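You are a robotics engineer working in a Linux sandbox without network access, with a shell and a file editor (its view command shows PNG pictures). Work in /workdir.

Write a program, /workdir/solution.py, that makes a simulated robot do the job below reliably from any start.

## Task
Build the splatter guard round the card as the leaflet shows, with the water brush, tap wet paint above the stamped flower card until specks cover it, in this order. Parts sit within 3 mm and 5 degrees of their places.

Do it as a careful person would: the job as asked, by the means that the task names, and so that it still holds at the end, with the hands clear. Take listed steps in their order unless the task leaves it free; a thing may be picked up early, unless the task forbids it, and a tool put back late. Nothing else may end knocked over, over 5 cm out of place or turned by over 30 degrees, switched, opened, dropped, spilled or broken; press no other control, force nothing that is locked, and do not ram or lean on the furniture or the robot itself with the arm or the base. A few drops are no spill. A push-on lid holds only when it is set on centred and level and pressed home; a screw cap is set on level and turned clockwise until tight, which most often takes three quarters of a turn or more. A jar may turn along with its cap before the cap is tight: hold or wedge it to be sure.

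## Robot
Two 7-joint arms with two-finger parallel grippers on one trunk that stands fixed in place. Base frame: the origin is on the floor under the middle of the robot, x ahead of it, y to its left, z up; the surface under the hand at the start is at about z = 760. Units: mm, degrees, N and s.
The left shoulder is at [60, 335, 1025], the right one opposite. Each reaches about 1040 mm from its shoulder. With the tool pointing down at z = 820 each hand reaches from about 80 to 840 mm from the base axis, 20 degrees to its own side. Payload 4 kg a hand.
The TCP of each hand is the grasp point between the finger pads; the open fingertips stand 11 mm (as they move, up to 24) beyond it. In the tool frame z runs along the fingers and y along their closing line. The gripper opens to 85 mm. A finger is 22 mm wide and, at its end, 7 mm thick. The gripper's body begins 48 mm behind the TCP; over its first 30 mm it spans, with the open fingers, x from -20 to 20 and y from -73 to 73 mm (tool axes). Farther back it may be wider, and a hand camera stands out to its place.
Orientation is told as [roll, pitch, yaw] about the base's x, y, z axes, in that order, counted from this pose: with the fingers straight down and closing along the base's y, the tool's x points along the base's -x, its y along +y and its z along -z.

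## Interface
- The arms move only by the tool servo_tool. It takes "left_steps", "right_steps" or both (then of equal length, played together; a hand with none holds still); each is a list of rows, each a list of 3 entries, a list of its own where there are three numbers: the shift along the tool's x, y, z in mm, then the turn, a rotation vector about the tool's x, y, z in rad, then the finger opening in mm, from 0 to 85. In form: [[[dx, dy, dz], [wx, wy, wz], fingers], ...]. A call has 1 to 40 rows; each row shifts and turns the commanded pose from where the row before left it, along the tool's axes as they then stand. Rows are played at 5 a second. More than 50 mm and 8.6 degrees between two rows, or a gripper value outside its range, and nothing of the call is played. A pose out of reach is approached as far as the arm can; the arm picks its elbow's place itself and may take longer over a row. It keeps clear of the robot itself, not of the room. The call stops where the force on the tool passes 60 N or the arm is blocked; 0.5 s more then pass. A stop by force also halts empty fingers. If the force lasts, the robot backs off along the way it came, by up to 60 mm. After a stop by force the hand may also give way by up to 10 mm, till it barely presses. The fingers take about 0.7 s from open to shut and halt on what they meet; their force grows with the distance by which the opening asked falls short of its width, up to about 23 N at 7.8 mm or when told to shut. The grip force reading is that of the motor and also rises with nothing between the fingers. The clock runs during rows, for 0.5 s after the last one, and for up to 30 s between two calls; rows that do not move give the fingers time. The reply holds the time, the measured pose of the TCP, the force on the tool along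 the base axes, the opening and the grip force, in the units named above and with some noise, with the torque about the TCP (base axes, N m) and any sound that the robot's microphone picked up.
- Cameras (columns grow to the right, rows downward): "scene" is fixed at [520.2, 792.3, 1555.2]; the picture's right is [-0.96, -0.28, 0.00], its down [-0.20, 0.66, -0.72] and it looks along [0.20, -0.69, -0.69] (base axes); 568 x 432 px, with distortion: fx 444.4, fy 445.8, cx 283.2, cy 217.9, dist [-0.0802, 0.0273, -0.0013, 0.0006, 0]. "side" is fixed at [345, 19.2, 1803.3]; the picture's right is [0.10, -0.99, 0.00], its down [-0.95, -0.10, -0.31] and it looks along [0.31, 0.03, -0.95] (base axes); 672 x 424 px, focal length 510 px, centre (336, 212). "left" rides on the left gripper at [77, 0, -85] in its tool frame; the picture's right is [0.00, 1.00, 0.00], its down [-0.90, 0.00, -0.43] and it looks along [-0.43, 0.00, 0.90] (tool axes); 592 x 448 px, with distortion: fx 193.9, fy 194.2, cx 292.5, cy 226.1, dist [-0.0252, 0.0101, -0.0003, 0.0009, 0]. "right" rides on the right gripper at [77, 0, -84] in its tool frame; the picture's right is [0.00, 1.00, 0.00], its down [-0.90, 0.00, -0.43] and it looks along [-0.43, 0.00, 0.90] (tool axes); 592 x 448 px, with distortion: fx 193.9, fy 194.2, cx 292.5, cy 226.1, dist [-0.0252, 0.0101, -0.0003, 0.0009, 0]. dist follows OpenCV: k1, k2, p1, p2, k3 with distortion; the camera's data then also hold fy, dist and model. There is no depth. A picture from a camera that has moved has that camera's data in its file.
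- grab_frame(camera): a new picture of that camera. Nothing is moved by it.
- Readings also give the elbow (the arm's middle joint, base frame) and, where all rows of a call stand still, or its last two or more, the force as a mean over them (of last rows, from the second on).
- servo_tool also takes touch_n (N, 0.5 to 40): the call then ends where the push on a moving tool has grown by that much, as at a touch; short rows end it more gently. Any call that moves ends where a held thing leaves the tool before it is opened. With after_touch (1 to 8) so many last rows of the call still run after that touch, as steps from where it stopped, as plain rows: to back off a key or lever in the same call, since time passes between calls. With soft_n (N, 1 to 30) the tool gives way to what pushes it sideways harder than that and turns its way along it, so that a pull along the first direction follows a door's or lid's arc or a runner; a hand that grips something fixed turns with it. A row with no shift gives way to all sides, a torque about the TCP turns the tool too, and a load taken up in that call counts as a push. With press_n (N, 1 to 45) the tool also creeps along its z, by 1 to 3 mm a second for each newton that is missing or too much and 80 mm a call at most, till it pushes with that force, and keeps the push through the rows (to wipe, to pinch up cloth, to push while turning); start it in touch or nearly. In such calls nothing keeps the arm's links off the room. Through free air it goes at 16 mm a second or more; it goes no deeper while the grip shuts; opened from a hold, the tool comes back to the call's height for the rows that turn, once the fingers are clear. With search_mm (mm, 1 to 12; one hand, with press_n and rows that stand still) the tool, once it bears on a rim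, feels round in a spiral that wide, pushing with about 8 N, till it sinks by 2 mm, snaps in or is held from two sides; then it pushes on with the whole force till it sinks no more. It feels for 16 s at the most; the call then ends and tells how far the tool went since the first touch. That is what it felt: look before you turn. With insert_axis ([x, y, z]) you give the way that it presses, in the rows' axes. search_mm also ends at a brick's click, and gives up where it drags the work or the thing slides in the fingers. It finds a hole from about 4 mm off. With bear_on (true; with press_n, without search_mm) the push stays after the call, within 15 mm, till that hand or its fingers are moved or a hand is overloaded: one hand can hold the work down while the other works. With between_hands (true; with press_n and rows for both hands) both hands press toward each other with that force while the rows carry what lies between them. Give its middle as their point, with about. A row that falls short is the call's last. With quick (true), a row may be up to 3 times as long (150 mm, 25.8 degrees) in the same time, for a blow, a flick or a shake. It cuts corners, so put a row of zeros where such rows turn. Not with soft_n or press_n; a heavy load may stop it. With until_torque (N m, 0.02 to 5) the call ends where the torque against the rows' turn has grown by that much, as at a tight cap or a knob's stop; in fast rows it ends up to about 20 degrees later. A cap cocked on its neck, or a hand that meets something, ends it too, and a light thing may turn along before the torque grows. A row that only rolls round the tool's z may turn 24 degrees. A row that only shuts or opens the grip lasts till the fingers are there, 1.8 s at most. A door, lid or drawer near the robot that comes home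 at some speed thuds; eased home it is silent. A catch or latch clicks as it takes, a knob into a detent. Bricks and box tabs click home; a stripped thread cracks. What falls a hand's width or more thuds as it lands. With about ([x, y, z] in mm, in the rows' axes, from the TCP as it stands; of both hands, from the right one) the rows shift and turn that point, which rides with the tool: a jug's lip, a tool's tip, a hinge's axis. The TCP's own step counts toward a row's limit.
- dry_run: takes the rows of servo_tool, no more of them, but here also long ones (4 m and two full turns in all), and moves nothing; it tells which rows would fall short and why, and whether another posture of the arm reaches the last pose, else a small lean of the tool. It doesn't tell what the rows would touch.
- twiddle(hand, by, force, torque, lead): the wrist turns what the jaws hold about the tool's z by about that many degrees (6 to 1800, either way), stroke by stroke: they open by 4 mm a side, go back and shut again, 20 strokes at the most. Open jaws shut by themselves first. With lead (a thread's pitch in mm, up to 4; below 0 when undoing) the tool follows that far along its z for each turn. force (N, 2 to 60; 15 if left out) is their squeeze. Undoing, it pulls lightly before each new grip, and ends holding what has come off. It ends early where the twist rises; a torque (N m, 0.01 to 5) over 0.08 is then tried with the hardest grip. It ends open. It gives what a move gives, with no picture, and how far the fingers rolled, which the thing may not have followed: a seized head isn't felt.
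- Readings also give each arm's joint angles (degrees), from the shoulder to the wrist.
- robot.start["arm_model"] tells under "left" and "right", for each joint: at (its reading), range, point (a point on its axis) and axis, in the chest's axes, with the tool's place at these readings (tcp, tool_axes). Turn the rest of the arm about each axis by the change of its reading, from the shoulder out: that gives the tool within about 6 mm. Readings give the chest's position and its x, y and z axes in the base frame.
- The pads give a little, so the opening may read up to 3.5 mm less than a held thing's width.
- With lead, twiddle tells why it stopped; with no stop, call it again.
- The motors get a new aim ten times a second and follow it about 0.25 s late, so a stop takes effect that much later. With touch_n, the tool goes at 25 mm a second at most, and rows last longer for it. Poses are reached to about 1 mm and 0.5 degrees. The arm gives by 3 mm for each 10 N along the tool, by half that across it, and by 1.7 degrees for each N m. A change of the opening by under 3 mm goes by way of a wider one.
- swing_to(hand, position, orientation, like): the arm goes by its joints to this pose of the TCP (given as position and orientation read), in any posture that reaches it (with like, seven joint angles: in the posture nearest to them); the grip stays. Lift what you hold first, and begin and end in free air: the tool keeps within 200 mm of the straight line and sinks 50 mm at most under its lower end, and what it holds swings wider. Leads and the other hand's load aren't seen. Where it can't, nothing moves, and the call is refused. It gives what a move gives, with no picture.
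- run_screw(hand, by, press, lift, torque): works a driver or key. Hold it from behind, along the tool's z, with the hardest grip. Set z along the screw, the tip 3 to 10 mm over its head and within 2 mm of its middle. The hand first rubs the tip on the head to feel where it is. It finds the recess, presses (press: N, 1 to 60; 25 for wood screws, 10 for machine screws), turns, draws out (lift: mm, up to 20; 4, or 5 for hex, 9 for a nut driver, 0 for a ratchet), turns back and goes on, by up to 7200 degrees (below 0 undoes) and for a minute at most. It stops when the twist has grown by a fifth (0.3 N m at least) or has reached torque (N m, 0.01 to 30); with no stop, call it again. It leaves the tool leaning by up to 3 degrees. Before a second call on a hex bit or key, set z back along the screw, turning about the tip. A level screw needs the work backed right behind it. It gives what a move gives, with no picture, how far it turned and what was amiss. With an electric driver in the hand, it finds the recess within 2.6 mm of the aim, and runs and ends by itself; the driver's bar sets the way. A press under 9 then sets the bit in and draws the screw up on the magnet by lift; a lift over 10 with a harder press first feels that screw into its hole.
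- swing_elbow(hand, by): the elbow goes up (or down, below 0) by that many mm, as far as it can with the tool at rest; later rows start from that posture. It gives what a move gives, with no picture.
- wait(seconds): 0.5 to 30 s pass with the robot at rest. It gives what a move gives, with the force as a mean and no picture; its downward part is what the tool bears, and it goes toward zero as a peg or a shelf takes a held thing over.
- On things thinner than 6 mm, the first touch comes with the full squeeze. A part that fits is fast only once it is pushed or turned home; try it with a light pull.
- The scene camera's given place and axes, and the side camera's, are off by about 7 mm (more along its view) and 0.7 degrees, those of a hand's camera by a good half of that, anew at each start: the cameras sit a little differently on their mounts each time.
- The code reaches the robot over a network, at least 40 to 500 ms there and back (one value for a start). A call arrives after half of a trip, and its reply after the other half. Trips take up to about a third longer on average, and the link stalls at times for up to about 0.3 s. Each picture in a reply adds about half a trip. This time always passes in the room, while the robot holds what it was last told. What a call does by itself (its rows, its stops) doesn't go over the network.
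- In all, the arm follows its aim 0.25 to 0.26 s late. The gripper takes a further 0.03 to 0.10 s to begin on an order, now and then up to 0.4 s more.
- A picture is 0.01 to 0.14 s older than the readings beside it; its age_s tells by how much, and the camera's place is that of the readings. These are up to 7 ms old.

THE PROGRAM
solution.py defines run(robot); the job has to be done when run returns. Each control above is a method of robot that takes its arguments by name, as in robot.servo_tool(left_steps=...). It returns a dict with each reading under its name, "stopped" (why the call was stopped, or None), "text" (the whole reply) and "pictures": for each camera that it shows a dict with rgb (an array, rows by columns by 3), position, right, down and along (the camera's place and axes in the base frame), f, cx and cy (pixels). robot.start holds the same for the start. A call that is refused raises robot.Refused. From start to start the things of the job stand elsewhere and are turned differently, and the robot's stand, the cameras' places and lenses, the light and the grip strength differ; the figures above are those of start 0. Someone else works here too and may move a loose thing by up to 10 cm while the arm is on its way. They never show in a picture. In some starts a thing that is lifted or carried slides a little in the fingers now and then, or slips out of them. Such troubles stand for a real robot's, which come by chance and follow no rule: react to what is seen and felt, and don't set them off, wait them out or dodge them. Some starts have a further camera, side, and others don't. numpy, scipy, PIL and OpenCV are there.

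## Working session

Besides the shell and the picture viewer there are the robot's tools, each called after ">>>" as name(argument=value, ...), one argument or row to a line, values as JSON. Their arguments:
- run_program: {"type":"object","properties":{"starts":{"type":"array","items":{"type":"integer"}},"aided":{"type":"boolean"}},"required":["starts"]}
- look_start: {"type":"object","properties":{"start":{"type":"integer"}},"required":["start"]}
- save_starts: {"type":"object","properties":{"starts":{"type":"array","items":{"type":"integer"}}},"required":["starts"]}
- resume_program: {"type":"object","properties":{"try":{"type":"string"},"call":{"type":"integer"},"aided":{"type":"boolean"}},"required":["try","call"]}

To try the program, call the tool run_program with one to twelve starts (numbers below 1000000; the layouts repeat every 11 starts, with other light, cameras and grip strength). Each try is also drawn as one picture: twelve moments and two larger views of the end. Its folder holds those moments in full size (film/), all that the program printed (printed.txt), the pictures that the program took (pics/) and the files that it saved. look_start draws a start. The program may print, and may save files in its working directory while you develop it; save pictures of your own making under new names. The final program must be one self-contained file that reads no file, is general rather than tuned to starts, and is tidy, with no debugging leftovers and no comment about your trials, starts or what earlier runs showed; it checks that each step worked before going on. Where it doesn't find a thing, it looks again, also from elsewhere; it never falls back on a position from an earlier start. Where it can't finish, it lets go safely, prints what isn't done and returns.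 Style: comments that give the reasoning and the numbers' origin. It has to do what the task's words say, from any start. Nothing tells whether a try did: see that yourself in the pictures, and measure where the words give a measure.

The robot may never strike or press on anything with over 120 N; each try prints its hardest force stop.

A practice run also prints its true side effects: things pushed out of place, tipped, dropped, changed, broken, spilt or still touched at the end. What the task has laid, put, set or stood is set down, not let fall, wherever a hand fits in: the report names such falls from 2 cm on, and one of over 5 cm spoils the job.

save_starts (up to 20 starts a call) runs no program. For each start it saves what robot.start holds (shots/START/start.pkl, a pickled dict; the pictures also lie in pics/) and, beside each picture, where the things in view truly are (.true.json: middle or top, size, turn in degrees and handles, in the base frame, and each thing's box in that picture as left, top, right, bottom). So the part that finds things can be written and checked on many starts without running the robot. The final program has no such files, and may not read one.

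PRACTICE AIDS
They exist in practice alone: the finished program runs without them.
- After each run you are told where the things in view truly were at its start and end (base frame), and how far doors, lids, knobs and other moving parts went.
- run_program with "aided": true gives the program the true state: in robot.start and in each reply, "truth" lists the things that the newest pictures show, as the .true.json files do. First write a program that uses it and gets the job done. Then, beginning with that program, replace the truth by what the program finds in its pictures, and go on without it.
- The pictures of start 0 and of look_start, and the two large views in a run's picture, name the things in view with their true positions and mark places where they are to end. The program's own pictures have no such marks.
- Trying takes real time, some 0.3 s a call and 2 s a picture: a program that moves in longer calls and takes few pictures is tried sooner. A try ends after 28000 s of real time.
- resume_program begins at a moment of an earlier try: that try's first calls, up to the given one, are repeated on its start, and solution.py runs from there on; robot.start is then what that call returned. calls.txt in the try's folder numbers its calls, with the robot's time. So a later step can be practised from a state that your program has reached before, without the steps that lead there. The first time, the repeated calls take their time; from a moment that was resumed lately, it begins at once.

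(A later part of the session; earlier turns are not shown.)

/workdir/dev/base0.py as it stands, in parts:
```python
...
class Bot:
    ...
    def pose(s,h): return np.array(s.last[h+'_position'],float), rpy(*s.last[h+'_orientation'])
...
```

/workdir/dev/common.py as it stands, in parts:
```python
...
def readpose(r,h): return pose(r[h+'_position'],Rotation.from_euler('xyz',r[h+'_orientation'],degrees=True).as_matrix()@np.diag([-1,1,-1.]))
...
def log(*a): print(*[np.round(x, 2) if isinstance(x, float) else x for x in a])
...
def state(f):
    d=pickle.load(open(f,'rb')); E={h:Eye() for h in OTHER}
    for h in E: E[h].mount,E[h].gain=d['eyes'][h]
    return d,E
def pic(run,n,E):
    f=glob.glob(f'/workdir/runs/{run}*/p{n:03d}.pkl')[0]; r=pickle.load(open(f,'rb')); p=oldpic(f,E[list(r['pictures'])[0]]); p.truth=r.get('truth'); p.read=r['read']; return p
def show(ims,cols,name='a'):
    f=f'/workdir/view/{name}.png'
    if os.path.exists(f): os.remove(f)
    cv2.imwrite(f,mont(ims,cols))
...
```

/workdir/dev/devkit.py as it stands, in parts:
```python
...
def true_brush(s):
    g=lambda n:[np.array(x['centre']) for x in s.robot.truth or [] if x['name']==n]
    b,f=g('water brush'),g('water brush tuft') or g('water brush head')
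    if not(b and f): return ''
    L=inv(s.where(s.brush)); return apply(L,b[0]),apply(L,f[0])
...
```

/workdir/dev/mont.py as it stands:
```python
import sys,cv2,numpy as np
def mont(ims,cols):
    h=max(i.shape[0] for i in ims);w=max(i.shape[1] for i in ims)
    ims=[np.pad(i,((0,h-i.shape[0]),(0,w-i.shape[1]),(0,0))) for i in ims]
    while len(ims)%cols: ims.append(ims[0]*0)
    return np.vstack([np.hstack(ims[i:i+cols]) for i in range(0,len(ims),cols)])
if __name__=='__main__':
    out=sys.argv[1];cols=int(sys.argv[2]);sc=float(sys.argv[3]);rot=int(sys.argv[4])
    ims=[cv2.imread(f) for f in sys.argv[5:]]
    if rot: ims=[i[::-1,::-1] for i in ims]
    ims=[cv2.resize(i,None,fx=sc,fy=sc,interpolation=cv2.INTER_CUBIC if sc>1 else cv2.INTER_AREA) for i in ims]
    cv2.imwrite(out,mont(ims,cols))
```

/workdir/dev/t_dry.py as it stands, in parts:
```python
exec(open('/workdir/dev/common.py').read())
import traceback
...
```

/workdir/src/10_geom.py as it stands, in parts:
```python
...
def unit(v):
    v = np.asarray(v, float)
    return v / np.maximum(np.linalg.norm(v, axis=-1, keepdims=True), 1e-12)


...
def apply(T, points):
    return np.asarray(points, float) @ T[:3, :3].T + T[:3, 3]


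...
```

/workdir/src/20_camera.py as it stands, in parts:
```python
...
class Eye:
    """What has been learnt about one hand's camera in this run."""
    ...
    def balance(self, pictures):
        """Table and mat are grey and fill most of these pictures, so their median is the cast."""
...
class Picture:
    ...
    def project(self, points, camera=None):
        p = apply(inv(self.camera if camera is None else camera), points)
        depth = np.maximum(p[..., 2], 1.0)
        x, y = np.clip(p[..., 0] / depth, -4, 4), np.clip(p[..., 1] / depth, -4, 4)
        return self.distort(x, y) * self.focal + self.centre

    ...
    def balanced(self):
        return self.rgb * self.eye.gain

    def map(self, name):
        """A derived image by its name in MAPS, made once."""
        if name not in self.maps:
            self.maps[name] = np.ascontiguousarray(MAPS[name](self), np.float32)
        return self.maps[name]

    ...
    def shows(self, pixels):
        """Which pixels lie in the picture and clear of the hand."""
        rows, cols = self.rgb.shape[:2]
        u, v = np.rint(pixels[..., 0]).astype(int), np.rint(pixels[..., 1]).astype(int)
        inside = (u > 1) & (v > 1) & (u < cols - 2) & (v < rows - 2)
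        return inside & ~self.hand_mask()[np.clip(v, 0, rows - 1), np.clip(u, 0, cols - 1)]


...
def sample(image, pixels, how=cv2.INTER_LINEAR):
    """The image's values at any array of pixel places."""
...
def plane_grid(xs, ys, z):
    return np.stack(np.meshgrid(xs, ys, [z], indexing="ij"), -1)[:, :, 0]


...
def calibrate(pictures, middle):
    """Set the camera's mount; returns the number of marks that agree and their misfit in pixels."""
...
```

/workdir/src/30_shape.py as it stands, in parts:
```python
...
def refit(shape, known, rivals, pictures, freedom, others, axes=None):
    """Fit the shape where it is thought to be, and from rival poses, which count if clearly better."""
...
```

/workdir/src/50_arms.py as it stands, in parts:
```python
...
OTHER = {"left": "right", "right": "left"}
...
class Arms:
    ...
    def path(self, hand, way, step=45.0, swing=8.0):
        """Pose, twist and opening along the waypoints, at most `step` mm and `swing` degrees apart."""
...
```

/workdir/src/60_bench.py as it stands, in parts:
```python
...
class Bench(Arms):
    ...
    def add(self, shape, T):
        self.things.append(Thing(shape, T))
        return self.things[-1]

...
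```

```bash
cd /workdir && cat src/70* src/75*; cat src/40*; ls runs/067_start121 | head -20
```

```text
# ---------------------------------------------------------------- finding the things

# Tool poses for calibration, as unlike as the wrist allows: twist, tilt, heading of the tilt, place.
VIEWS = [(150, 0, 0, (0, 0, 230)), (100, 30, 0, (-40, -30, 160)), (70, 30, 90, (0, -40, 220)), (20, 35, 90, (0, -60, 140)),
         (0, 35, -90, (0, 80, 190)), (-50, 30, -30, (-20, 40, 130)), (-90, 25, 0, (30, -20, 200))]
# The share of its edges that must be seen. Plain outlines need more, as the mat's edge and grid are like them.
PROOF = collections.defaultdict(lambda: 0.62, {BOARD: 0.45, CARD: 0.8, BRUSH: 0.75})


def within_reach(hand, T):
    return min((shift(-back) @ T for back in range(0, 200, 20)), key=lambda U: max(strain(hand, U), 0.7))


class Survey(Bench):
    """Finds the things, at the start and whenever one is lost."""

    def __init__(self, robot):
        super().__init__(robot)
        self.rail = self.card = self.palette = self.brush = None
        self.mishaps = 0

    def spot_rail(self):
        """Roughly where the work is: from the hands as they stand, else from further places."""
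        for ahead, aside in ((0, 0), (-60, 120), (60, -240)):
            if ahead:
                self.go_both({hand: [shift(ahead, aside) @ self.aim[hand], *REST] for hand in OTHER})
            pictures = [self.look(hand) for hand in OTHER]
            for picture in pictures:
                picture.eye.balance([picture])
            relief = Relief(pictures, (450, -450), (1050, 650), 4)
            for _, T in relief.candidates(RAIL, shift(z=MAT + 14), range(-45, 46, 3), 3):
                T, score = fit(RAIL, T, pictures, (6, 20, 2, 0.2, 0.2, 3), (16, 10, 5, 3, 2))
                if score > 0.15:
                    return level(*T[:2, 3], MAT + 14, heading(T[:3, 0]))
        raise Trouble("the rail is not to be seen")

    def calibration_round(self):
        """Both hands look at the table from seven sides; returns the pictures once the cameras are known."""
        middles = {"left": apply(self.home, (-230, 80, -17)), "right": apply(self.home, (-230, -280, 3))}
        marks = {"left": apply(self.home, (-190, 80, 0)), "right": apply(self.home, (-190, -130, 0))}
        for aside in (0, 40):
            pictures = {hand: [] for hand in OTHER}
            for twist, tilt, toward, place in VIEWS:
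                self.go_both({hand: [within_reach(hand, tool(middles[hand] + place + aside * Y, tilt, toward, side * twist)), *REST]
                              for hand, side in (("left", -1), ("right", 1))})
                for hand in OTHER:
                    pictures[hand].insert(0, self.look(hand))
            for hand in OTHER:
                self.eyes[hand].balance(pictures[hand])
            results = [calibrate(pictures[hand], marks[hand]) for hand in OTHER]
            log("cal", results)
            if all(count >= 30 and misfit < 0.7 for count, misfit in results):
                return pictures
        raise Trouble("the hand cameras could not be calibrated")

    def look_round(self, place):
        """Pictures of a place from four sides, by the nearer hand unless that one is full."""
        hand = "left" if place[1] > 0 else "right"
        if self.load(hand) and abs(place[1]) < 250:
            hand = OTHER[hand]
        if abs(self.aim[OTHER[hand]][1, 3] - place[1]) < 450:
            self.make_way(OTHER[hand])
        target, pictures = np.array([*place[:2], TABLE + 25]), []
        toward = heading(target - SHOULDER[hand])
        middle = middle_twist(hand, tool(target))
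        for twist in middle + np.array([135, 45, -45, -135]) * (1 if self.twist[hand] > middle else -1):
            views = [viewing(target, far, tilt, toward, twist) for far in (230, 280, 330) for tilt in (0, 15, 30, 45)]
            T = self.standpoint(hand, views, 85, 25)
            if T is not None:
                with contextlib.suppress(Trouble):
                    self.travel(hand, T, None if self.load(hand) else 85)
                    pictures.append(self.look(hand))
        return pictures

    def relief_round(self, place):
        place = np.clip(place[:2], (380, -600), (self.home[0, 3] - 80, 600))
        pictures = self.look_round(place)
        return Relief(pictures, place - 250, place + 250) if len(pictures) > 1 else None

    def vacant(self, shape, T):
        """Whether no known thing fills that place."""
        inner = apply(T, 0.7 * shape.skin[::7] + 0.3 * shape.skin.mean(0))
        return not any(inside(self.where(t), t.shape.boxes, inner).mean() > 0.2 for t in self.things if not t.lost)

    def claim(self, picture):
        """Mark the edges of the known things: they prove nothing about another one."""
        picture.claimed[:] = 0
        strokes = []
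        for thing in [t for t in self.things if not t.lost and t.shape is not LEAFLET]:
            e, _ = edges_in_view(thing.shape, self.where(thing), picture, self.screens(thing))
            ends = e[:, None, :3] + e[:, None, 3:6] * [[-0.6], [0.6]] * thing.shape.spacing
            strokes += list(np.rint(picture.project(apply(self.where(thing), ends))).astype(np.int32))
        cv2.polylines(picture.claimed, strokes, False, 1, 2)

    def try_pose(self, shape, T, pictures):
        """The proof and the fitted pose of a guess. An edge that other things hide counts as a third of a miss."""
        screens = self.screens()
        freedom = (4, 4, 4, 6, 6, 6) if shape in GRASPS else (4, 4, 0.3, 0.1, 0.1, 3)
        T, score = fit(shape, T, pictures, freedom, (6, 4, 2, 1.5, 1), screens)
        free, whole = (sum(len(edges_in_view(shape, T, p, others)[0]) for p in pictures) for others in (screens, ()))
        return score * free / (free + (whole - free) / 3 + 1) * self.vacant(shape, T), T

    def search(self, shape, relief, guesses=()):
        """The proof and the pose of one more thing of this shape. The guesses are tried first."""
        def best(poses):
            return max([self.try_pose(shape, T, relief.pictures) for T in poses], key=first, default=(0, None))

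        for picture in relief.pictures:
            self.claim(picture)
        score, T = best(guesses)
        if score < PROOF[shape]:
            floors = (TABLE + 1, BOARD_TOP) if shape in GRASPS else (TABLE,) if shape in (BOARD, JAR) else (MAT,)
            likely = [[T for _, T in relief.candidates(shape, shift(z=floor) @ lying, yaws, 10) if self.vacant(shape, T)]
                      for lying, yaws in RESTS[shape] for floor in floors]
            score, T = best([T for poses in likely for T in poses[:2 if shape is POST else 4]])
        log("search", shape.name, score, "" if T is None else brief(T))
        if score < 0.8 and shape in GRASPS and self.mishaps:
            rough = relief.coarser()
            likely = [c for lying in tumbles(shape) for c in rough.candidates(shape, shift(z=MAT) @ lying, range(0, 360, 4), 8)]
            poses = [U for _, U in sorted(likely, key=first, reverse=True) if self.vacant(shape, U)][:40]
            score, T = max((score, T), best(poses), key=first)
            log("tumbled", shape.name, score, "" if T is None else brief(T))
        if shape is LONG and T is not None:     # only its notch and its tongue tell which way round it lies
            score, T = best([T @ flip @ shift(x) for flip in FLIPS for x in (0, -8, 8)])
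        if not score:
            return 0, None
        if shape is POST:       # its two ends differ only by the tenon and the pin
            T = max((T, T @ turn(X, 180)), key=lambda U: 0.3 * (U[2, 2] > 0.95)
                    + fit(POST_ENDS, U, relief.pictures, [0.3] * 6, (1.5, 1), self.screens())[1])
        corners = apply(T, shape.edges[:, :3])
        low = corners[corners[:, 2].argmin()]
        log("  found", score, brief(T), true_thing(self, shape))
        return score, shift(z=np.clip(self.floor(low) - low[2], 0, 2)) @ T

    def find(self, shape, near, relief=None, guesses=()):
        """Search the pictures at hand, then look afresh: at the place, then at others round it."""
        best = self.search(shape, relief, guesses) if relief else (0, None)
        steps = [(0, 0), (-140, 0), (0, -220), (0, 220), (-140, -220), (-140, 220), (-70, -440), (-70, 440)]
        # A thing that has fallen among others may be partly hidden, so less is asked of it as the search goes on.
        while best[0] < PROOF[shape] - 0.025 * min(8 - len(steps), 6):
            if not steps:
                raise Trouble(f"the {shape.name} is not to be found")
            relief = self.relief_round(near[:2] + steps.pop(0))
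            if relief:
                best = max(best, self.search(shape, relief, guesses), key=first)
        return best[1]

    def slots(self, shape):
        return [self.board.T @ slot @ turn(Z, a) for slot in RACK.get(shape, []) for a in (0, 180)]

    def find_again(self, thing):
        if not thing.lost:
            return
        save(self, "lost")
        place, relief = thing.T[:3, 3], None
        if self.floor(place) == BOARD_TOP:      # the board may have been moved, with all that is on it
            relief = self.relief_round(place)
            self.board.lost = True
            score, T = self.search(BOARD, relief, [self.board.T]) if relief else (0, None)
            self.board.lost = False
            if score > PROOF[BOARD] and max(apart(T, self.board.T)) > 3:
                moved = T @ inv(self.board.T)
                for rider in [t for t in self.things if not t.hand and self.floor(t.T[:3, 3]) == BOARD_TOP]:
                    rider.T = moved @ rider.T
        thing.T, thing.lost = self.find(thing.shape, place, relief, [thing.T, *self.slots(thing.shape)]), False

    def persist(self, step, *args):
        """Do a step; after a mishap, get clear, find what was lost and do it again."""
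        stuck = 0
        for tries in itertools.count(1):
            for thing in self.things:
                self.find_again(thing)
            try:
                return step(*args)
            except (Trouble, self.robot.Refused) as trouble:
                print(f"Mishap: {trouble}.")
                log("MISHAP", trouble)
                self.mishaps += 1
                self.back_off()
                if tries == 10 or self.mishaps > 25:
                    raise
            # Three failures in a row with a thing in hand may lie with the way that it is held.
            stuck = stuck + 1 if any(map(self.load, OTHER)) else 0
            for hand in OTHER:
                if stuck % 3 == 0 and self.load(hand):
                    with contextlib.suppress(Trouble):
                        self.put_aside(hand)

    def survey(self):
        def found(shape, relief, guesses=()):
            middle = np.array([relief.xs.mean(), relief.ys.mean()])
            return self.add(shape, self.find(shape, middle, relief, guesses))

        self.home = self.spot_rail()
        leaflet = self.add(LEAFLET, self.home @ BEHIND_RAIL)
        pictures = self.calibration_round()
        corner = self.home[:2, 3]
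        relief = Relief(pictures.pop("left"), corner + (-400, -270), corner + (60, 420))
        self.rail, self.card, self.palette, self.brush = (found(shape, relief) for shape in (RAIL, CARD, PALETTE, BRUSH))
        self.home = self.rail.T = level(*self.rail.T[:2, 3], MAT + 14, heading(self.rail.T[:3, 0]))
        leaflet.T = self.home @ BEHIND_RAIL
        relief = Relief(pictures.pop("right") + self.look_round(corner + (-200, -470)), corner + (-440, -760), corner + (100, -200))
        self.board = found(BOARD, relief)
        score, jar = self.search(JAR, relief)
        if score > PROOF[JAR]:
            self.add(JAR, jar)
        for shape in (LONG, LONG, SHORT, ROD, BRACE, POST, POST):
            found(shape, relief, self.slots(shape))


# ---------------------------------------------------------------- building the guard

# For each place: the part, and how far above its seat it first meets the guard.
STEPS = {"left post": (POST, 10), "right post": (POST, 10), "back": (SHORT, 60), "left side": (LONG, 59),
         "right side": (LONG, 59), "top": (BRACE, 13), "bar": (ROD, 18)}
# The joints take a part within about 1 mm, so misses are tried again on a 1 mm grid.
PECKS = [[(0, 0), (0, 0), (0, 1), (0, -1)], [(0, 0), (-1, 0), (1, 0), (-1, 1), (1, -1), (1, 1), (-1, -1)],
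         [(0, 0), (2, 0), (-2, 0), (0, 2), (0, -2)]]


def error(name, T):
    """How far a part at T, in the rail's frame, is off its place: mm and degrees."""
    shape = STEPS[name][0]
    twins = {POST: [turn(Z, a) for a in range(0, 360, 90)], LONG: [FLAT]}.get(shape, FLIPS)
    distance, turned = min((apart(PLACES[name], T @ twin) for twin in twins), key=sum)
    return distance, 90 - abs(angle(T[:3, 0], Y) - 90) if shape is ROD else turned


class Builder(Survey):
    """The left hand sets the parts in; the right one hands them over and looks on from the side."""

    def __init__(self, robot):
        super().__init__(robot)
        self.placed = {}
        self.checked = 0        # the count of mishaps when the guard was last looked over

    def seat_of(self, name, *offset):
        return self.rail.T @ shift(*offset) @ PLACES[name]

    def offset(self, name, thing, frame=None):
        return apply(inv(self.rail.T if frame is None else frame), self.where(thing)[:3, 3]) - PLACES[name][:3, 3]

    def steady_frame(self):
        """One look gives the rail to 1 mm and half a degree; within that, its first pose counts as much."""
        most = np.array([1, 1, 1, 0.3, 0.3, 0.3])
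        return self.rail.T @ nudge(np.clip(as_nudge(inv(self.rail.T) @ self.home) / 2, -most, most))

    def watch(self):
        """Bring the right camera to the guard's right side."""
        target = apply(self.rail.T, (-70, -50, 50))
        views = [viewing(target, far, tilt, toward, toward) for far in (270, 330) for tilt in (70, 55) for toward in (70, 55, 40)]
        T = self.standpoint("right", views, 85, 30)
        if T is not None and max(apart(T, self.aim["right"])) > 10:
            self.travel("right", T, 85)

    def see_guard(self):
        """Pictures by both hands. The rail lies loose, so its pose is brought up to date by each."""
        self.watch()
        pictures = [self.look(hand) for hand in OTHER]
        firm = {name: thing for name, thing in self.placed.items() if thing.shape not in (LONG, ROD)}
        frame = [(RAIL, np.eye(4))] + [(thing.shape, PLACES[name]) for name, thing in firm.items()]
        screens = self.screens(self.rail, *firm.values())
        known, freedom = self.rail.T, (2, 2, 0.05, 0.02, 0.02, 1)
        if fit(frame, known, pictures, freedom, (3, 1.5, 1), screens)[1] < 0.5:
            pushed = [known @ shift(x, y) for x, y in itertools.product(range(-32, 33, 8), repeat=2)]
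            known = refit(frame, known, pushed, pictures, freedom, screens)[0]
        for picture in pictures:
            T, score = fit(frame, known, [picture], freedom, (3, 1.5, 1), screens)
            log("  guard", as_nudge(inv(self.home) @ T), score)
            if score > 0.35:
                break
        else:
            raise Trouble("the guard is not as it was")
        for thing in self.placed.values():
            thing.T = T @ inv(self.rail.T) @ thing.T
        self.rail.T = T
        # Between them the two cameras are off by up to 1 mm; let the right one agree about the guard.
        seen, score = fit(frame, T, pictures[1:], (1, 1, 1, 0.05, 0.05, 0.05), (3, 1.5, 1), screens)
        log("  right sees", as_nudge(inv(T) @ seen)[:3], score)
        if score > 0.35:
            pictures[1].stated = T @ inv(seen) @ pictures[1].stated
        return pictures

    def enter(self, name, thing):
        """Peck lightly at the joint until the part sinks in: 6 N sideways would slide the whole mat."""
        depth = STEPS[name][1]
        # A side panel passes the rail with no play, so it goes down 2.5 farther out.
        out = 2.5 if thing.shape is LONG else 0
        for pecks in PECKS:
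            self.inspect(thing, self.see_guard())
            for x, y in pecks:
                hover = self.seat_of(name, x - out, y, depth + 3) @ inv(thing.T)
                above = self.offset(name, thing)[2] - depth - 3
                if above > 5:       # the first way down, which leads the back panel between the pins
                    hover = shift(z=above * (thing.shape is SHORT)) @ hover
                self.move("left", hover, HOLD, step=6)
                self.touch("left", (0, 0, depth - 7 - self.offset(name, thing)[2]), 6 if thing.shape in (POST, SHORT) else 4)
                self.check_holds()
                log("  peck", x, y, self.offset(name, thing) - [0, 0, depth])
                if self.offset(name, thing)[2] < depth - 3.5:
                    return
            self.move("left", shift(z=5) @ self.aim["left"], *REST)
        raise Trouble(f"the {thing.shape.name} does not go in")

    def lower(self, name, thing, height):
        self.touch("left", (0, 0, height - self.offset(name, thing)[2]), 5, 12)
        self.check_holds()
        log("  down", self.offset(name, thing))
        if self.offset(name, thing)[2] > max(height, 0) + 3:
            raise Trouble(f"the {thing.shape.name} sticks")

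    def line_up(self, name, thing):
        """Correct the part's place just above its seat; a post thereby draws back the loose rail, if it pushed it."""
        frame, height = self.steady_frame(), 0.8
        for _ in range(8):
            log("  lined up", self.offset(name, thing, frame))
            if (np.abs(self.offset(name, thing, frame) - height * Z) < (0.6, 0.6, 1.5)).all():
                break
            self.move("left", frame @ shift(z=height) @ PLACES[name] @ inv(thing.T), *REST, step=3)

    def let_down_back(self, thing):
        """The lower finger is in the back panel's way: open, carry it down on that fingertip, and slide out."""
        T, rail = self.aim["left"], self.rail.T
        tip = (0, -42.5 * np.sign(T[2, 1]), fingertip(85))
        dipped = rail @ turn(Y, 20) @ inv(rail) @ T
        way = [shift(*(apply(rail, (x, 0, z)) - apply(dipped, tip))) @ dipped for x, z in ((6, 12), (-15, 12), (-60, 40))]
        thing.T, thing.hand = self.seat_of("back"), None
        self.move("left", 68, 76, T @ shift(z=4), 85, HOLD, step=4)
        self.move("left", way[0], HOLD, step=6, swing=3)
        self.move("left", way[1], step=5)
        self.move("left", way[2], *REST)

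    def sits(self, name, thing, pictures):
        """Whether the pictures show the part in its place, with a margin on the task's 3 mm and 5 degrees."""
        T, score = fit(thing.shape, self.seat_of(name), pictures, (2, 2, 1, 1, 1, 2), (4, 2, 1.5, 1), self.screens(thing))
        log("  sits", name, as_nudge(inv(self.seat_of(name)) @ T), score, "TRUE", true_error(self, name))
        thing.T, thing.lost = T, score < 0.35
        self.find_again(thing)
        distance, turned = error(name, inv(self.steady_frame()) @ thing.T)
        return distance < 2.2 and turned < 4

    def spare(self, name):
        """The part for a place: the one in hand or already there, else the nearest that gave least trouble."""
        free = [thing for thing in self.things if thing.shape is STEPS[name][0] and thing not in self.placed.values()]
        return max(free, key=lambda t: (bool(t.hand), np.linalg.norm(self.offset(name, t)) < 40, -t.failures, t.T[1, 3]))

    def set_in(self, name):
        (shape, depth), thing = STEPS[name], self.spare(name)
        thing.failures += 1
        # The hand holds the back panel by its top and bottom edges, and so stops 32 above its seat.
        stop, hover = (32, depth + 18) if shape is SHORT else (0, depth + 12 + SLIDE)
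        goal, points = self.seat_of(name, 0, 0, stop), self.obstacles("left", thing, other_hand=False)
        # A side panel or the rod that has only slid a little is not taken out of its joint.
        in_joint = shape in (LONG, ROD) and not thing.hand and max(error(name, inv(self.rail.T) @ thing.T)) < 6
        self.fetch(thing, lambda g: self.fitness("left", goal @ g.plain, g, points, hover - stop) if g.final else np.inf,
                   lift=not in_joint)
        if self.offset(name, thing)[2] > 6 or not in_joint:
            self.travel("left", self.seat_of(name, 0, 0, hover) @ inv(thing.T))
            self.enter(name, thing)
            self.lower(name, thing, {SHORT: stop, LONG: 4, ROD: 4}.get(shape, -3))
        if shape in (LONG, ROD):
            self.inspect(thing, self.see_guard())
        if shape is SHORT:
            self.let_down_back(thing)
        else:
            self.line_up(name, thing)
            self.release("left")
        if not self.sits(name, thing, self.see_guard()):
            raise Trouble(f"the {shape.name} does not sit right")
        self.placed[name] = thing

    def check_guard(self):
        """Look the whole guard over; parts that have been pushed out of place count as not set in."""
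        views = [viewing(apply(self.rail.T, (-85, 0, 30)), far, tilt, 0, 0) for far in (260, 290) for tilt in (40, 55)]
        self.watch()
        self.travel("left", min(views, key=lambda T: max(strain("left", T), 0.6)), 85)
        pictures = self.see_guard()
        self.placed = {name: thing for name, thing in self.placed.items() if self.sits(name, thing, pictures)}
        self.confirm(self.card, pictures[:1])
        self.centre_card()
        self.checked = self.mishaps

    def centre_card(self):
        """Something may have pushed the card: draw it back if it is not well within the guard's place."""
        place = self.rail.T @ shift(-133, 0, -13.6)
        for _ in range(3):
            off = apply(inv(place) @ self.card.T, CARD.edges[:, :3])
            log("card", brief(self.card.T), np.abs(off).max(0))
            if (np.abs(off[:, :2]) < (128, 68)).all():
                return
            goal = place @ turn(Z, 180 * (place[:3, 0] @ self.card.T[:3, 0] < 0))
            self.drag(self.card, [goal @ inv(self.card.T)], 60)
            self.find_again(self.card)
        raise Trouble("the card does not lie within the guard")

    def next_part(self):
        # The card and the side panels lie loose, so a mishap may have shifted them.
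        if self.checked < self.mishaps and len(self.placed) > 2 and not any(map(self.load, OTHER)):
            self.check_guard()
        name = next(name for name in STEPS if name not in self.placed)
        log("=====", name); save(self, name.replace(" ", "_"))
        self.set_in(name)

    def build(self):
        for _ in range(3):
            while len(self.placed) < len(STEPS):
                self.persist(self.next_part)
            self.persist(self.check_guard)
            if len(self.placed) == len(STEPS):
                return
        raise Trouble("the guard's parts do not stay in their places")

# ---------------------------------------------------------------- the things, as measured

BOARD_TOP = TABLE + 9
SPAN = 80.0              # from the rail's middle to each post


def tenon_and_pin(s):
    return s.block((-4.9, -4.9, -40), (4.9, 4.9, -30)).barrel(Z, 30, 39, 4).barrel(Z, 39, 43, 4, 3).rim(43 * Z, Z, 3)


def post_shape():
    """28 square and 60 tall, a 3.6 groove down each side, a square tenon below, a pin on top."""
    s, half, lip = Shape("post", "wood", 4), 14, 1.8
    for u, v in ((X, Y), (Y, -X), (-X, -Y), (-Y, X)):
        s.solid(lip * (u + v) - 30 * Z, half * (u + v) + 29.4 * Z)
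        s.line(half * (u + v) - 30 * Z, half * (u + v) + 28 * Z, u, v)
        for a, b in ((u, v), (v, u)):
            s.line(half * a + lip * b - 30 * Z, half * a + lip * b + 28 * Z, a, -b, DARK)
            for z, up, out, gap in ((-30, -Z, half, lip), (29.6, Z, 13.7, 2.2)):      # the top edges are chamfered
                s.line(out * a + gap * b + z * Z, out * (a + b) + z * Z, up, a)
                s.line(6 * a + gap * b + z * Z, half * a + gap * b + z * Z, up, -b, DARK)
    return tenon_and_pin(s.solid((-5, -5, -30), (5, 5, 30)))


def board_shape():
    """The parts board: two post holders, slotted blocks for three panels, two cradles for the rod."""
    s = Shape("board", "wood", 7).block((-115, -115, -9), (115, 115, 0))
    for side in (1, -1):
        s.block((70 * side - 16, -34, 0), (70 * side + 16, -2, 12)).rim([70 * side, -18, 12], Z, 5.4, "hole")
        s.solid((60 * side - 4, -111, 0), (60 * side + 4, -90, 18), (1, 1, 5))
        for y in (100, 62, 24):
            s.solid((45 * side - 10, y - 9, 0), (45 * side + 10, y + 9, 14))
    return s


def long_panel_shape():
    """208 by 73; at +x a tongue that passes over the rail, near -x the notch for the rod."""
    outline = [(-104, -36.5), (96, -36.5), (96, -21.5), (104, -21.5), (104, 36.5),
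               (-64.2, 36.5), (-64.2, 18), (-75.2, 18), (-75.2, 36.5), (-104, 36.5)]
    s = Shape("long panel", "any", 5).prism(outline, -1.5, 1.5, (X, Z, Y))
    return s.solid((-104, -1.5, -36.5), (96, 1.5, 18)).solid((-64, -1.5, -21.5), (104, 1.5, 36.5)).solid((-104, -1.5, 17), (-75, 1.5, 36.5))


def palette_shape():
    """170 by 80, in four columns of wells. The tops of its walls are brighter than anything beside them."""
    s = Shape("palette", "any", 5).solid((-85, -40, -15), (85, 40, 0))
    for side in (1, -1):
        s.line((-81, 40 * side, 0), (81, 40 * side, 0), Z, side * Y, DARK)
        for x in (85, 43.5, 2, -39.5):
            s.line((x * side, -36, 0), (x * side, 36, 0), Z, side * X, DARK)
    return s.spot("crimson", (-33, 20, -11), (-35, 30, -10), (-10, 28, -10))


# The rail's frame is the guard's: on its top face, x away from the card, y along it.
RAIL = Shape("rail", "teal", 5).block((-14, -97, -14), (14, 97, 0)).square_hole(0, SPAN, 0, 5.1).square_hole(0, -SPAN, 0, 5.1)
POST = post_shape()
POST_ENDS = tenon_and_pin(Shape("post's ends", "wood", 2).solid((-14, -14, -29.9), (14, 14, 29.9)))
SHORT = Shape("short panel", "any", 4).block((-74.5, -1.5, -29.5), (74.5, 1.5, 29.5))
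LONG = long_panel_shape()
for panel, half in ((SHORT, 65), (LONG, 90)):
    panel.spot("tinted", *itertools.product(np.linspace(-half, half, 4), [0], (-22, 0, 22)))
BRACE = Shape("brace", "wood", 5).block((-97, -12, -5), (97, 12, 5))
for end, face in itertools.product((SPAN, -SPAN), (Z, -Z)):
    BRACE.rim(end * X + 5 * face, face, 4.25, "hole")
ROD = Shape("rod", "any", 5).barrel(X, -92, 92, 5).barrel(X, 92, 104, 9).barrel(X, -104, -92, 9)
for end in (X, -X):
    ROD.rim(103.5 * end, end, 8.5).rim(92 * end, -end, 8.5)
ROD.spot("teal", 98 * X, -98 * X)
BRUSH = Shape("brush", "any", 4).barrel(X, -52, 62, 6.5).barrel(X, 62, 80, 6.5, 5).barrel(X, 80, 95, 5, 2)
BRUSH.rim(52 * X, X, 6.5, "collar", 32).rim(-52 * X, -X, 6, n=24)
BRUSH.spot("dark", 58 * X, 70 * X, 80 * X, 88 * X).spot("fair", -45 * X, -15 * X, 15 * X, 40 * X)
BOARD = board_shape()
CARD = Shape("card", "any", 6).block((-108, -44.5, -0.4), (108, 44.5, 0))
PALETTE = palette_shape()
JAR = Shape("jar", "any", 5).rim([0, 0, 82], Z, 29.6, n=36).solid((-35, -20, 0), (35, 20, 82)).solid((-20, -35, 0), (20, 35, 82)).solid((-29, -29, 0), (29, 29, 82))
# The leaflet stands just behind the rail and leans back by 17 degrees.
LEAFLET = Shape("leaflet", "any", 5).solid((0, -135, 0), (1, 295, 292))
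BEHIND_RAIL = shift(23, 0, -14) @ turn(Y, 17)

# Where the leaflet has the parts, in the rail's frame.
PLACES = {
    "left post": shift(0, SPAN, 30),
    "right post": shift(0, -SPAN, 30),
    "back": level(0, 0, 29.5, 90),
    "left side": shift(-110.3, SPAN, 22.5),
    "right side": shift(-110.3, -SPAN, 22.5),
    "top": level(0, 0, 65, 90),
    "bar": level(-180, 0, 45.5, 90),
}

calls.txt
card097.png
card134.png
card156.png
card185.png
card211.png
card250.png
card283.png
card322.png
card356.png
film
film.png
log.txt
new097.npy
new134.npy
new156.npy
new185.npy
new211.npy
new250.npy
new283.npy
```

```bash
cd /workdir && cat >> dev/common.py <<'EOF'
def eyes_of(R):
    f=f'/workdir/runs/{R}/eyes.state'
    if not os.path.exists(f):
        E={h:Eye() for h in OTHER}; P={h:[] for h in OTHER}; rail=None
        fs=sorted(glob.glob(f'/workdir/runs/{R}/p*.pkl'))
        for g in fs[2:16]:
            p=pic(R,int(os.path.basename(g)[1:-4]),E); P['left' if p.eye is E['left'] else 'right'].insert(0,p)
            rail=([t['centre'] for t in p.truth if 'rail' in t['name']]+[rail])[0]
        for h,m in (('left',(-190,80,0)),('right',(-190,-130,0))): E[h].balance(P[h]); calibrate(P[h],np.add(rail,m))
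        pickle.dump(dict(eyes={h:(e.mount,e.gain) for h,e in E.items()}),open(f,'wb'))
    return state(f)[1]
EOF
cat > dev/t_noz.py <<'EOF'
exec(open('/workdir/dev/common.py').read())
import re
data=[]
for s in (121,122,124,125,128):
    R=f'067_start{s}'; E=eyes_of(R); L=open(f'runs/{R}/log.txt').read()
    for n,v in re.findall(r'#(\d+) pic right.*\n  nozzle (\S+)',L):
        p=pic(R,int(n),E); tr={t['name']:np.array(t['centre']) for t in p.truth}
        b,f=tr['water brush'],tr['water brush tuft']; H=readpose(p.read,'left')
        x=unit(f-b); y=unit(H[:3,1]-x*(x@H[:3,1])); T=pose(b+x,np.column_stack([x,y,np.cross(x,y)]))
        data.append((R,int(n),float(v),p,T))
if __name__=='__main__':
    rows=[]
    for R,n,v,p,T in data:
        G=np.stack(np.meshgrid(np.arange(40,130,.25),[0],np.arange(-9,9,.25),indexing='ij'),-1)[:,0].transpose(1,0,2)
        at=p.project(apply(T,G)); im=(255*np.clip(sample(p.balanced(),at)/255,0,1)**.6).astype(np.uint8)[...,::-1].copy()
        im[~p.shows(at),2]+=60
        cv2.putText(im,f'{R[-3:]} {n} {v}',(2,12),0,.4,(0,255,255)); rows.append(im)
    print(len(rows)); show(rows[::1][:72],4)
EOF
python3 dev/t_noz.py
```

```text
79
```

View /workdir/view/a.png

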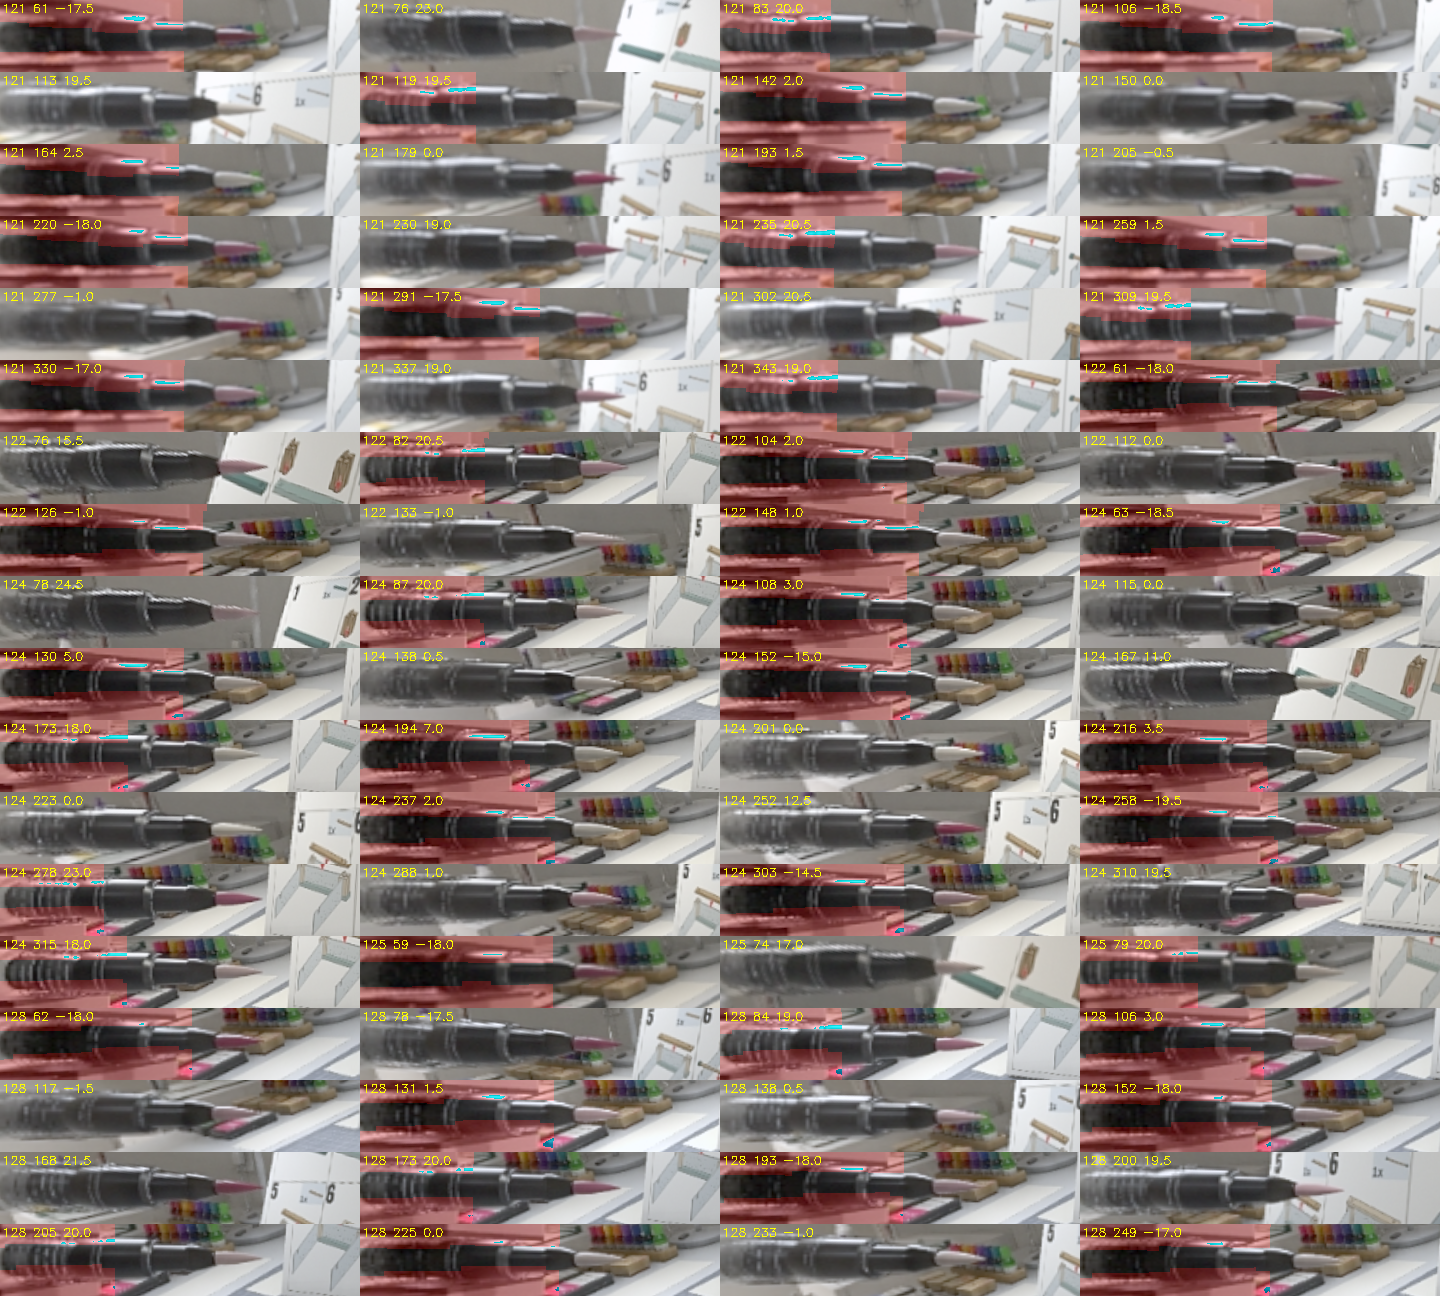

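```bash
cd /workdir && cat > dev/t_noz2.py <<'EOF'
__name__='x'
exec(open('/workdir/dev/t_noz.py').read())
d,E=state('/workdir/runs/059_start17/load_213.state'); L=open('runs/060_start17/log.txt').read()
def addp(R,n,E):
    p=pic(R,n,E); tr={t['name']:np.array(t['centre']) for t in p.truth}
    if 'water brush tuft' not in tr or 'water brush' not in tr: return
    b,f=tr['water brush'],tr['water brush tuft']; H=readpose(p.read,'left')
    x=unit(f-b); y=unit(H[:3,1]-x*(x@H[:3,1])); data.append((R,n,0,p,pose(b+x,np.column_stack([x,y,np.cross(x,y)]))))
for s in (121,122,124,126,128,130):
    R=f'065_start{s}'; E=state(sorted(glob.glob(f'runs/{R}/load_*.state'))[0])[1]; L=open(f'runs/{R}/log.txt').read()
    for n in re.findall(r'#(\d+) pic right.*\n(?:  refit.*\n)*  nozzle',L): addp(R,int(n),E)
print(len(data))
res=collections.defaultdict(list); xs=np.arange(-30,30,.5)
for R,n,v,p,T in data:
    for dz in (-2,0,2):
        lines=plane_grid(93.5+xs,np.arange(-2,3)+dz,0)[:,:,None,[0,2,1]]+np.outer(np.arange(-12.5,8),X)
        S=sample(p.map('log'),p.project(apply(T,lines)))
        for k in (0,.5,1):
            red=S[...,0]+k*(S[...,0]-S[...,1])
            for nm,b,a in (('mean',red[...,2:13].mean(2),red[...,13:18].mean(2)),('maxmin',red[...,1:12].max(2),red[...,14:19].min(2)),('maxmin4',red[...,1:12].max(2),red[...,14:18].min(2)),
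                           ('mix',(red[...,1:12].max(2)+red[...,1:13].mean(2))/2,(red[...,14:19].min(2)+red[...,13:19].mean(2))/2),('med',np.maximum(red[...,1:13].mean(2),red[...,8:13].mean(2)),np.median(red[...,13:20],2))):
                for w in (1,1.5,2):
                    sc=(a-w*b); i=np.unravel_index(sc.argmax(),sc.shape); r=sc.max(1)
                    res[nm,k,w].append((xs[i[0]],r[abs(xs)<3].max()-r[abs(xs)>7].max(),(a-b)[i]))
for k,v in res.items(): v=np.array(v); print(k,(abs(v[:,0])>3).sum(),np.percentile(v[:,0],[5,50,95]),np.percentile(v[:,1],[0,5,50]),np.percentile(v[:,2],[0,5,50]))
EOF
python3 dev/t_noz2.py
```

```text
214
('mean', 0, 1) 75 [-2.95  0.    7.47] [-0.69 -0.12  0.43] [0.94 1.14 1.46]
('mean', 0, 1.5) 50 [-17.   0.   1.] [-0.69 -0.1   0.61] [0.71 1.07 1.44]
('mean', 0, 2) 74 [-18.5  -0.5   0.5] [-0.93 -0.27  0.76] [0.48 0.88 1.38]
('maxmin', 0, 1) 36 [-1.5  0.   1.5] [-0.6  -0.    0.58] [0.68 0.91 1.29]
('maxmin', 0, 1.5) 15 [-2.  0.  1.] [-0.35  0.13  0.86] [0.58 0.82 1.27]
('maxmin', 0, 2) 23 [-2.  0.  1.] [-0.44  0.13  1.07] [0.25 0.78 1.24]
('maxmin4', 0, 1) 34 [-1.5   0.    1.97] [-0.6   0.01  0.57] [0.76 0.92 1.3 ]
('maxmin4', 0, 1.5) 14 [-2.  0.  1.] [-0.35  0.13  0.83] [0.58 0.82 1.28]
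('maxmin4', 0, 2) 24 [-2.  0.  1.] [-0.44  0.14  1.07] [0.25 0.78 1.24]
('mix', 0, 1) 42 [-2.    0.    2.97] [-0.61 -0.03  0.5 ] [0.82 1.03 1.36]
('mix', 0, 1.5) 26 [-2.  -0.5  0.5] [-0.44  0.05  0.73] [0.67 0.94 1.34]
('mix', 0, 2) 34 [-3.47 -0.5   0.5 ] [-0.65 -0.01  0.96] [0.27 0.88 1.29]
('med', 0, 1) 83 [-4.  -1.5  1. ] [-0.76 -0.08  0.48] [0.94 1.13 1.52]
('med', 0, 1.5) 83 [-4.5 -2.   0. ] [-0.62  0.01  0.7 ] [0.76 1.06 1.51]
('med', 0, 2) 108 [-20.5  -2.   -0.5] [-0.78 -0.14  0.86] [0.43 0.97 1.43]
('mean', 0.5, 1) 42 [-1.5  0.   1.5] [-0.49 -0.02  0.51] [1.07 1.26 1.53]
('mean', 0.5, 1.5) 37 [-2.5  -0.25  0.5 ] [-0.38 -0.03  0.7 ] [0.88 1.22 1.5 ]
('mean', 0.5, 2) 60 [-18.   -0.5   0.5] [-0.64 -0.14  0.83] [0.48 1.14 1.43]
('maxmin', 0.5, 1) 8 [-1.5  0.   1. ] [-0.32  0.18  0.7 ] [0.76 1.1  1.37]
('maxmin', 0.5, 1.5) 1 [-1.5  0.   1. ] [-0.01  0.3   1.  ] [0.6  1.07 1.35]
('maxmin', 0.5, 2) 6 [-1.5  0.   1. ] [-0.17  0.2   1.22] [0.6  1.05 1.32]
('maxmin4', 0.5, 1) 9 [-1.5  0.   1. ] [-0.29  0.16  0.69] [0.76 1.1  1.38]
('maxmin4', 0.5, 1.5) 2 [-1.5  0.   1. ] [-0.03  0.3   0.98] [0.64 1.09 1.35]
('maxmin4', 0.5, 2) 6 [-1.5  0.   1. ] [-0.17  0.21  1.21] [0.6  1.06 1.33]
('mix', 0.5, 1) 14 [-1.5  0.   1. ] [-0.29  0.1   0.62] [0.93 1.18 1.45]
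('mix', 0.5, 1.5) 7 [-1.5 -0.5  0.5] [-0.1   0.14  0.87] [0.72 1.16 1.41]
('mix', 0.5, 2) 23 [-2.  -0.5  0.5] [-0.29  0.06  1.07] [0.72 1.1  1.37]
('med', 0.5, 1) 50 [-3.5 -1.5  0. ] [-0.39  0.04  0.58] [1.04 1.25 1.59]
('med', 0.5, 1.5) 54 [-3.5 -2.   0. ] [-0.25  0.11  0.77] [0.94 1.23 1.57]
('med', 0.5, 2) 87 [-19.5  -2.   -0.5] [-0.59 -0.03  0.94] [0.43 1.19 1.5 ]
('mean', 1, 1) 29 [-1.  0.  1.] [-0.39  0.02  0.62] [1.15 1.4  1.63]
('mean', 1, 1.5) 23 [-1.5 -0.5  0.5] [-0.24  0.05  0.82] [1.07 1.36 1.61]
('mean', 1, 2) 37 [-17.47  -0.5    0.5 ] [-0.42 -0.02  0.94] [0.72 1.29 1.56]
('maxmin', 1, 1) 5 [-1.  0.  1.] [-0.34  0.32  0.86] [0.86 1.24 1.49]
('maxmin', 1, 1.5) 1 [-1.5  0.   1. ] [-0.05  0.41  1.14] [0.8  1.21 1.48]
('maxmin', 1, 2) 2 [-1.5 -0.5  1. ] [-0.05  0.31  1.37] [0.8  1.19 1.46]
('maxmin4', 1, 1) 5 [-1.  0.  1.] [-0.34  0.32  0.83] [0.93 1.24 1.5 ]
('maxmin4', 1, 1.5) 1 [-1.5  0.   1. ] [-0.05  0.41  1.13] [0.8  1.22 1.49]
('maxmin4', 1, 2) 2 [-1.5  0.   1. ] [-0.05  0.31  1.35] [0.8  1.2  1.46]
('mix', 1, 1) 11 [-1.   0.   0.5] [-0.39  0.2   0.76] [1.01 1.33 1.56]
('mix', 1, 1.5) 4 [-1.5 -0.5  0.5] [-0.08  0.27  0.99] [0.91 1.29 1.54]
('mix', 1, 2) 10 [-1.5 -0.5  0.5] [-0.17  0.14  1.18] [0.91 1.26 1.5 ]
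('med', 1, 1) 30 [-3.  -1.5  0. ] [-0.57  0.15  0.7 ] [1.12 1.4  1.7 ]
('med', 1, 1.5) 36 [-3.5 -2.   0. ] [-0.25  0.15  0.89] [1.   1.39 1.69]
('med', 1, 2) 48 [-3.5 -2.  -0.5] [-0.54  0.08  1.04] [0.76 1.36 1.64]
```

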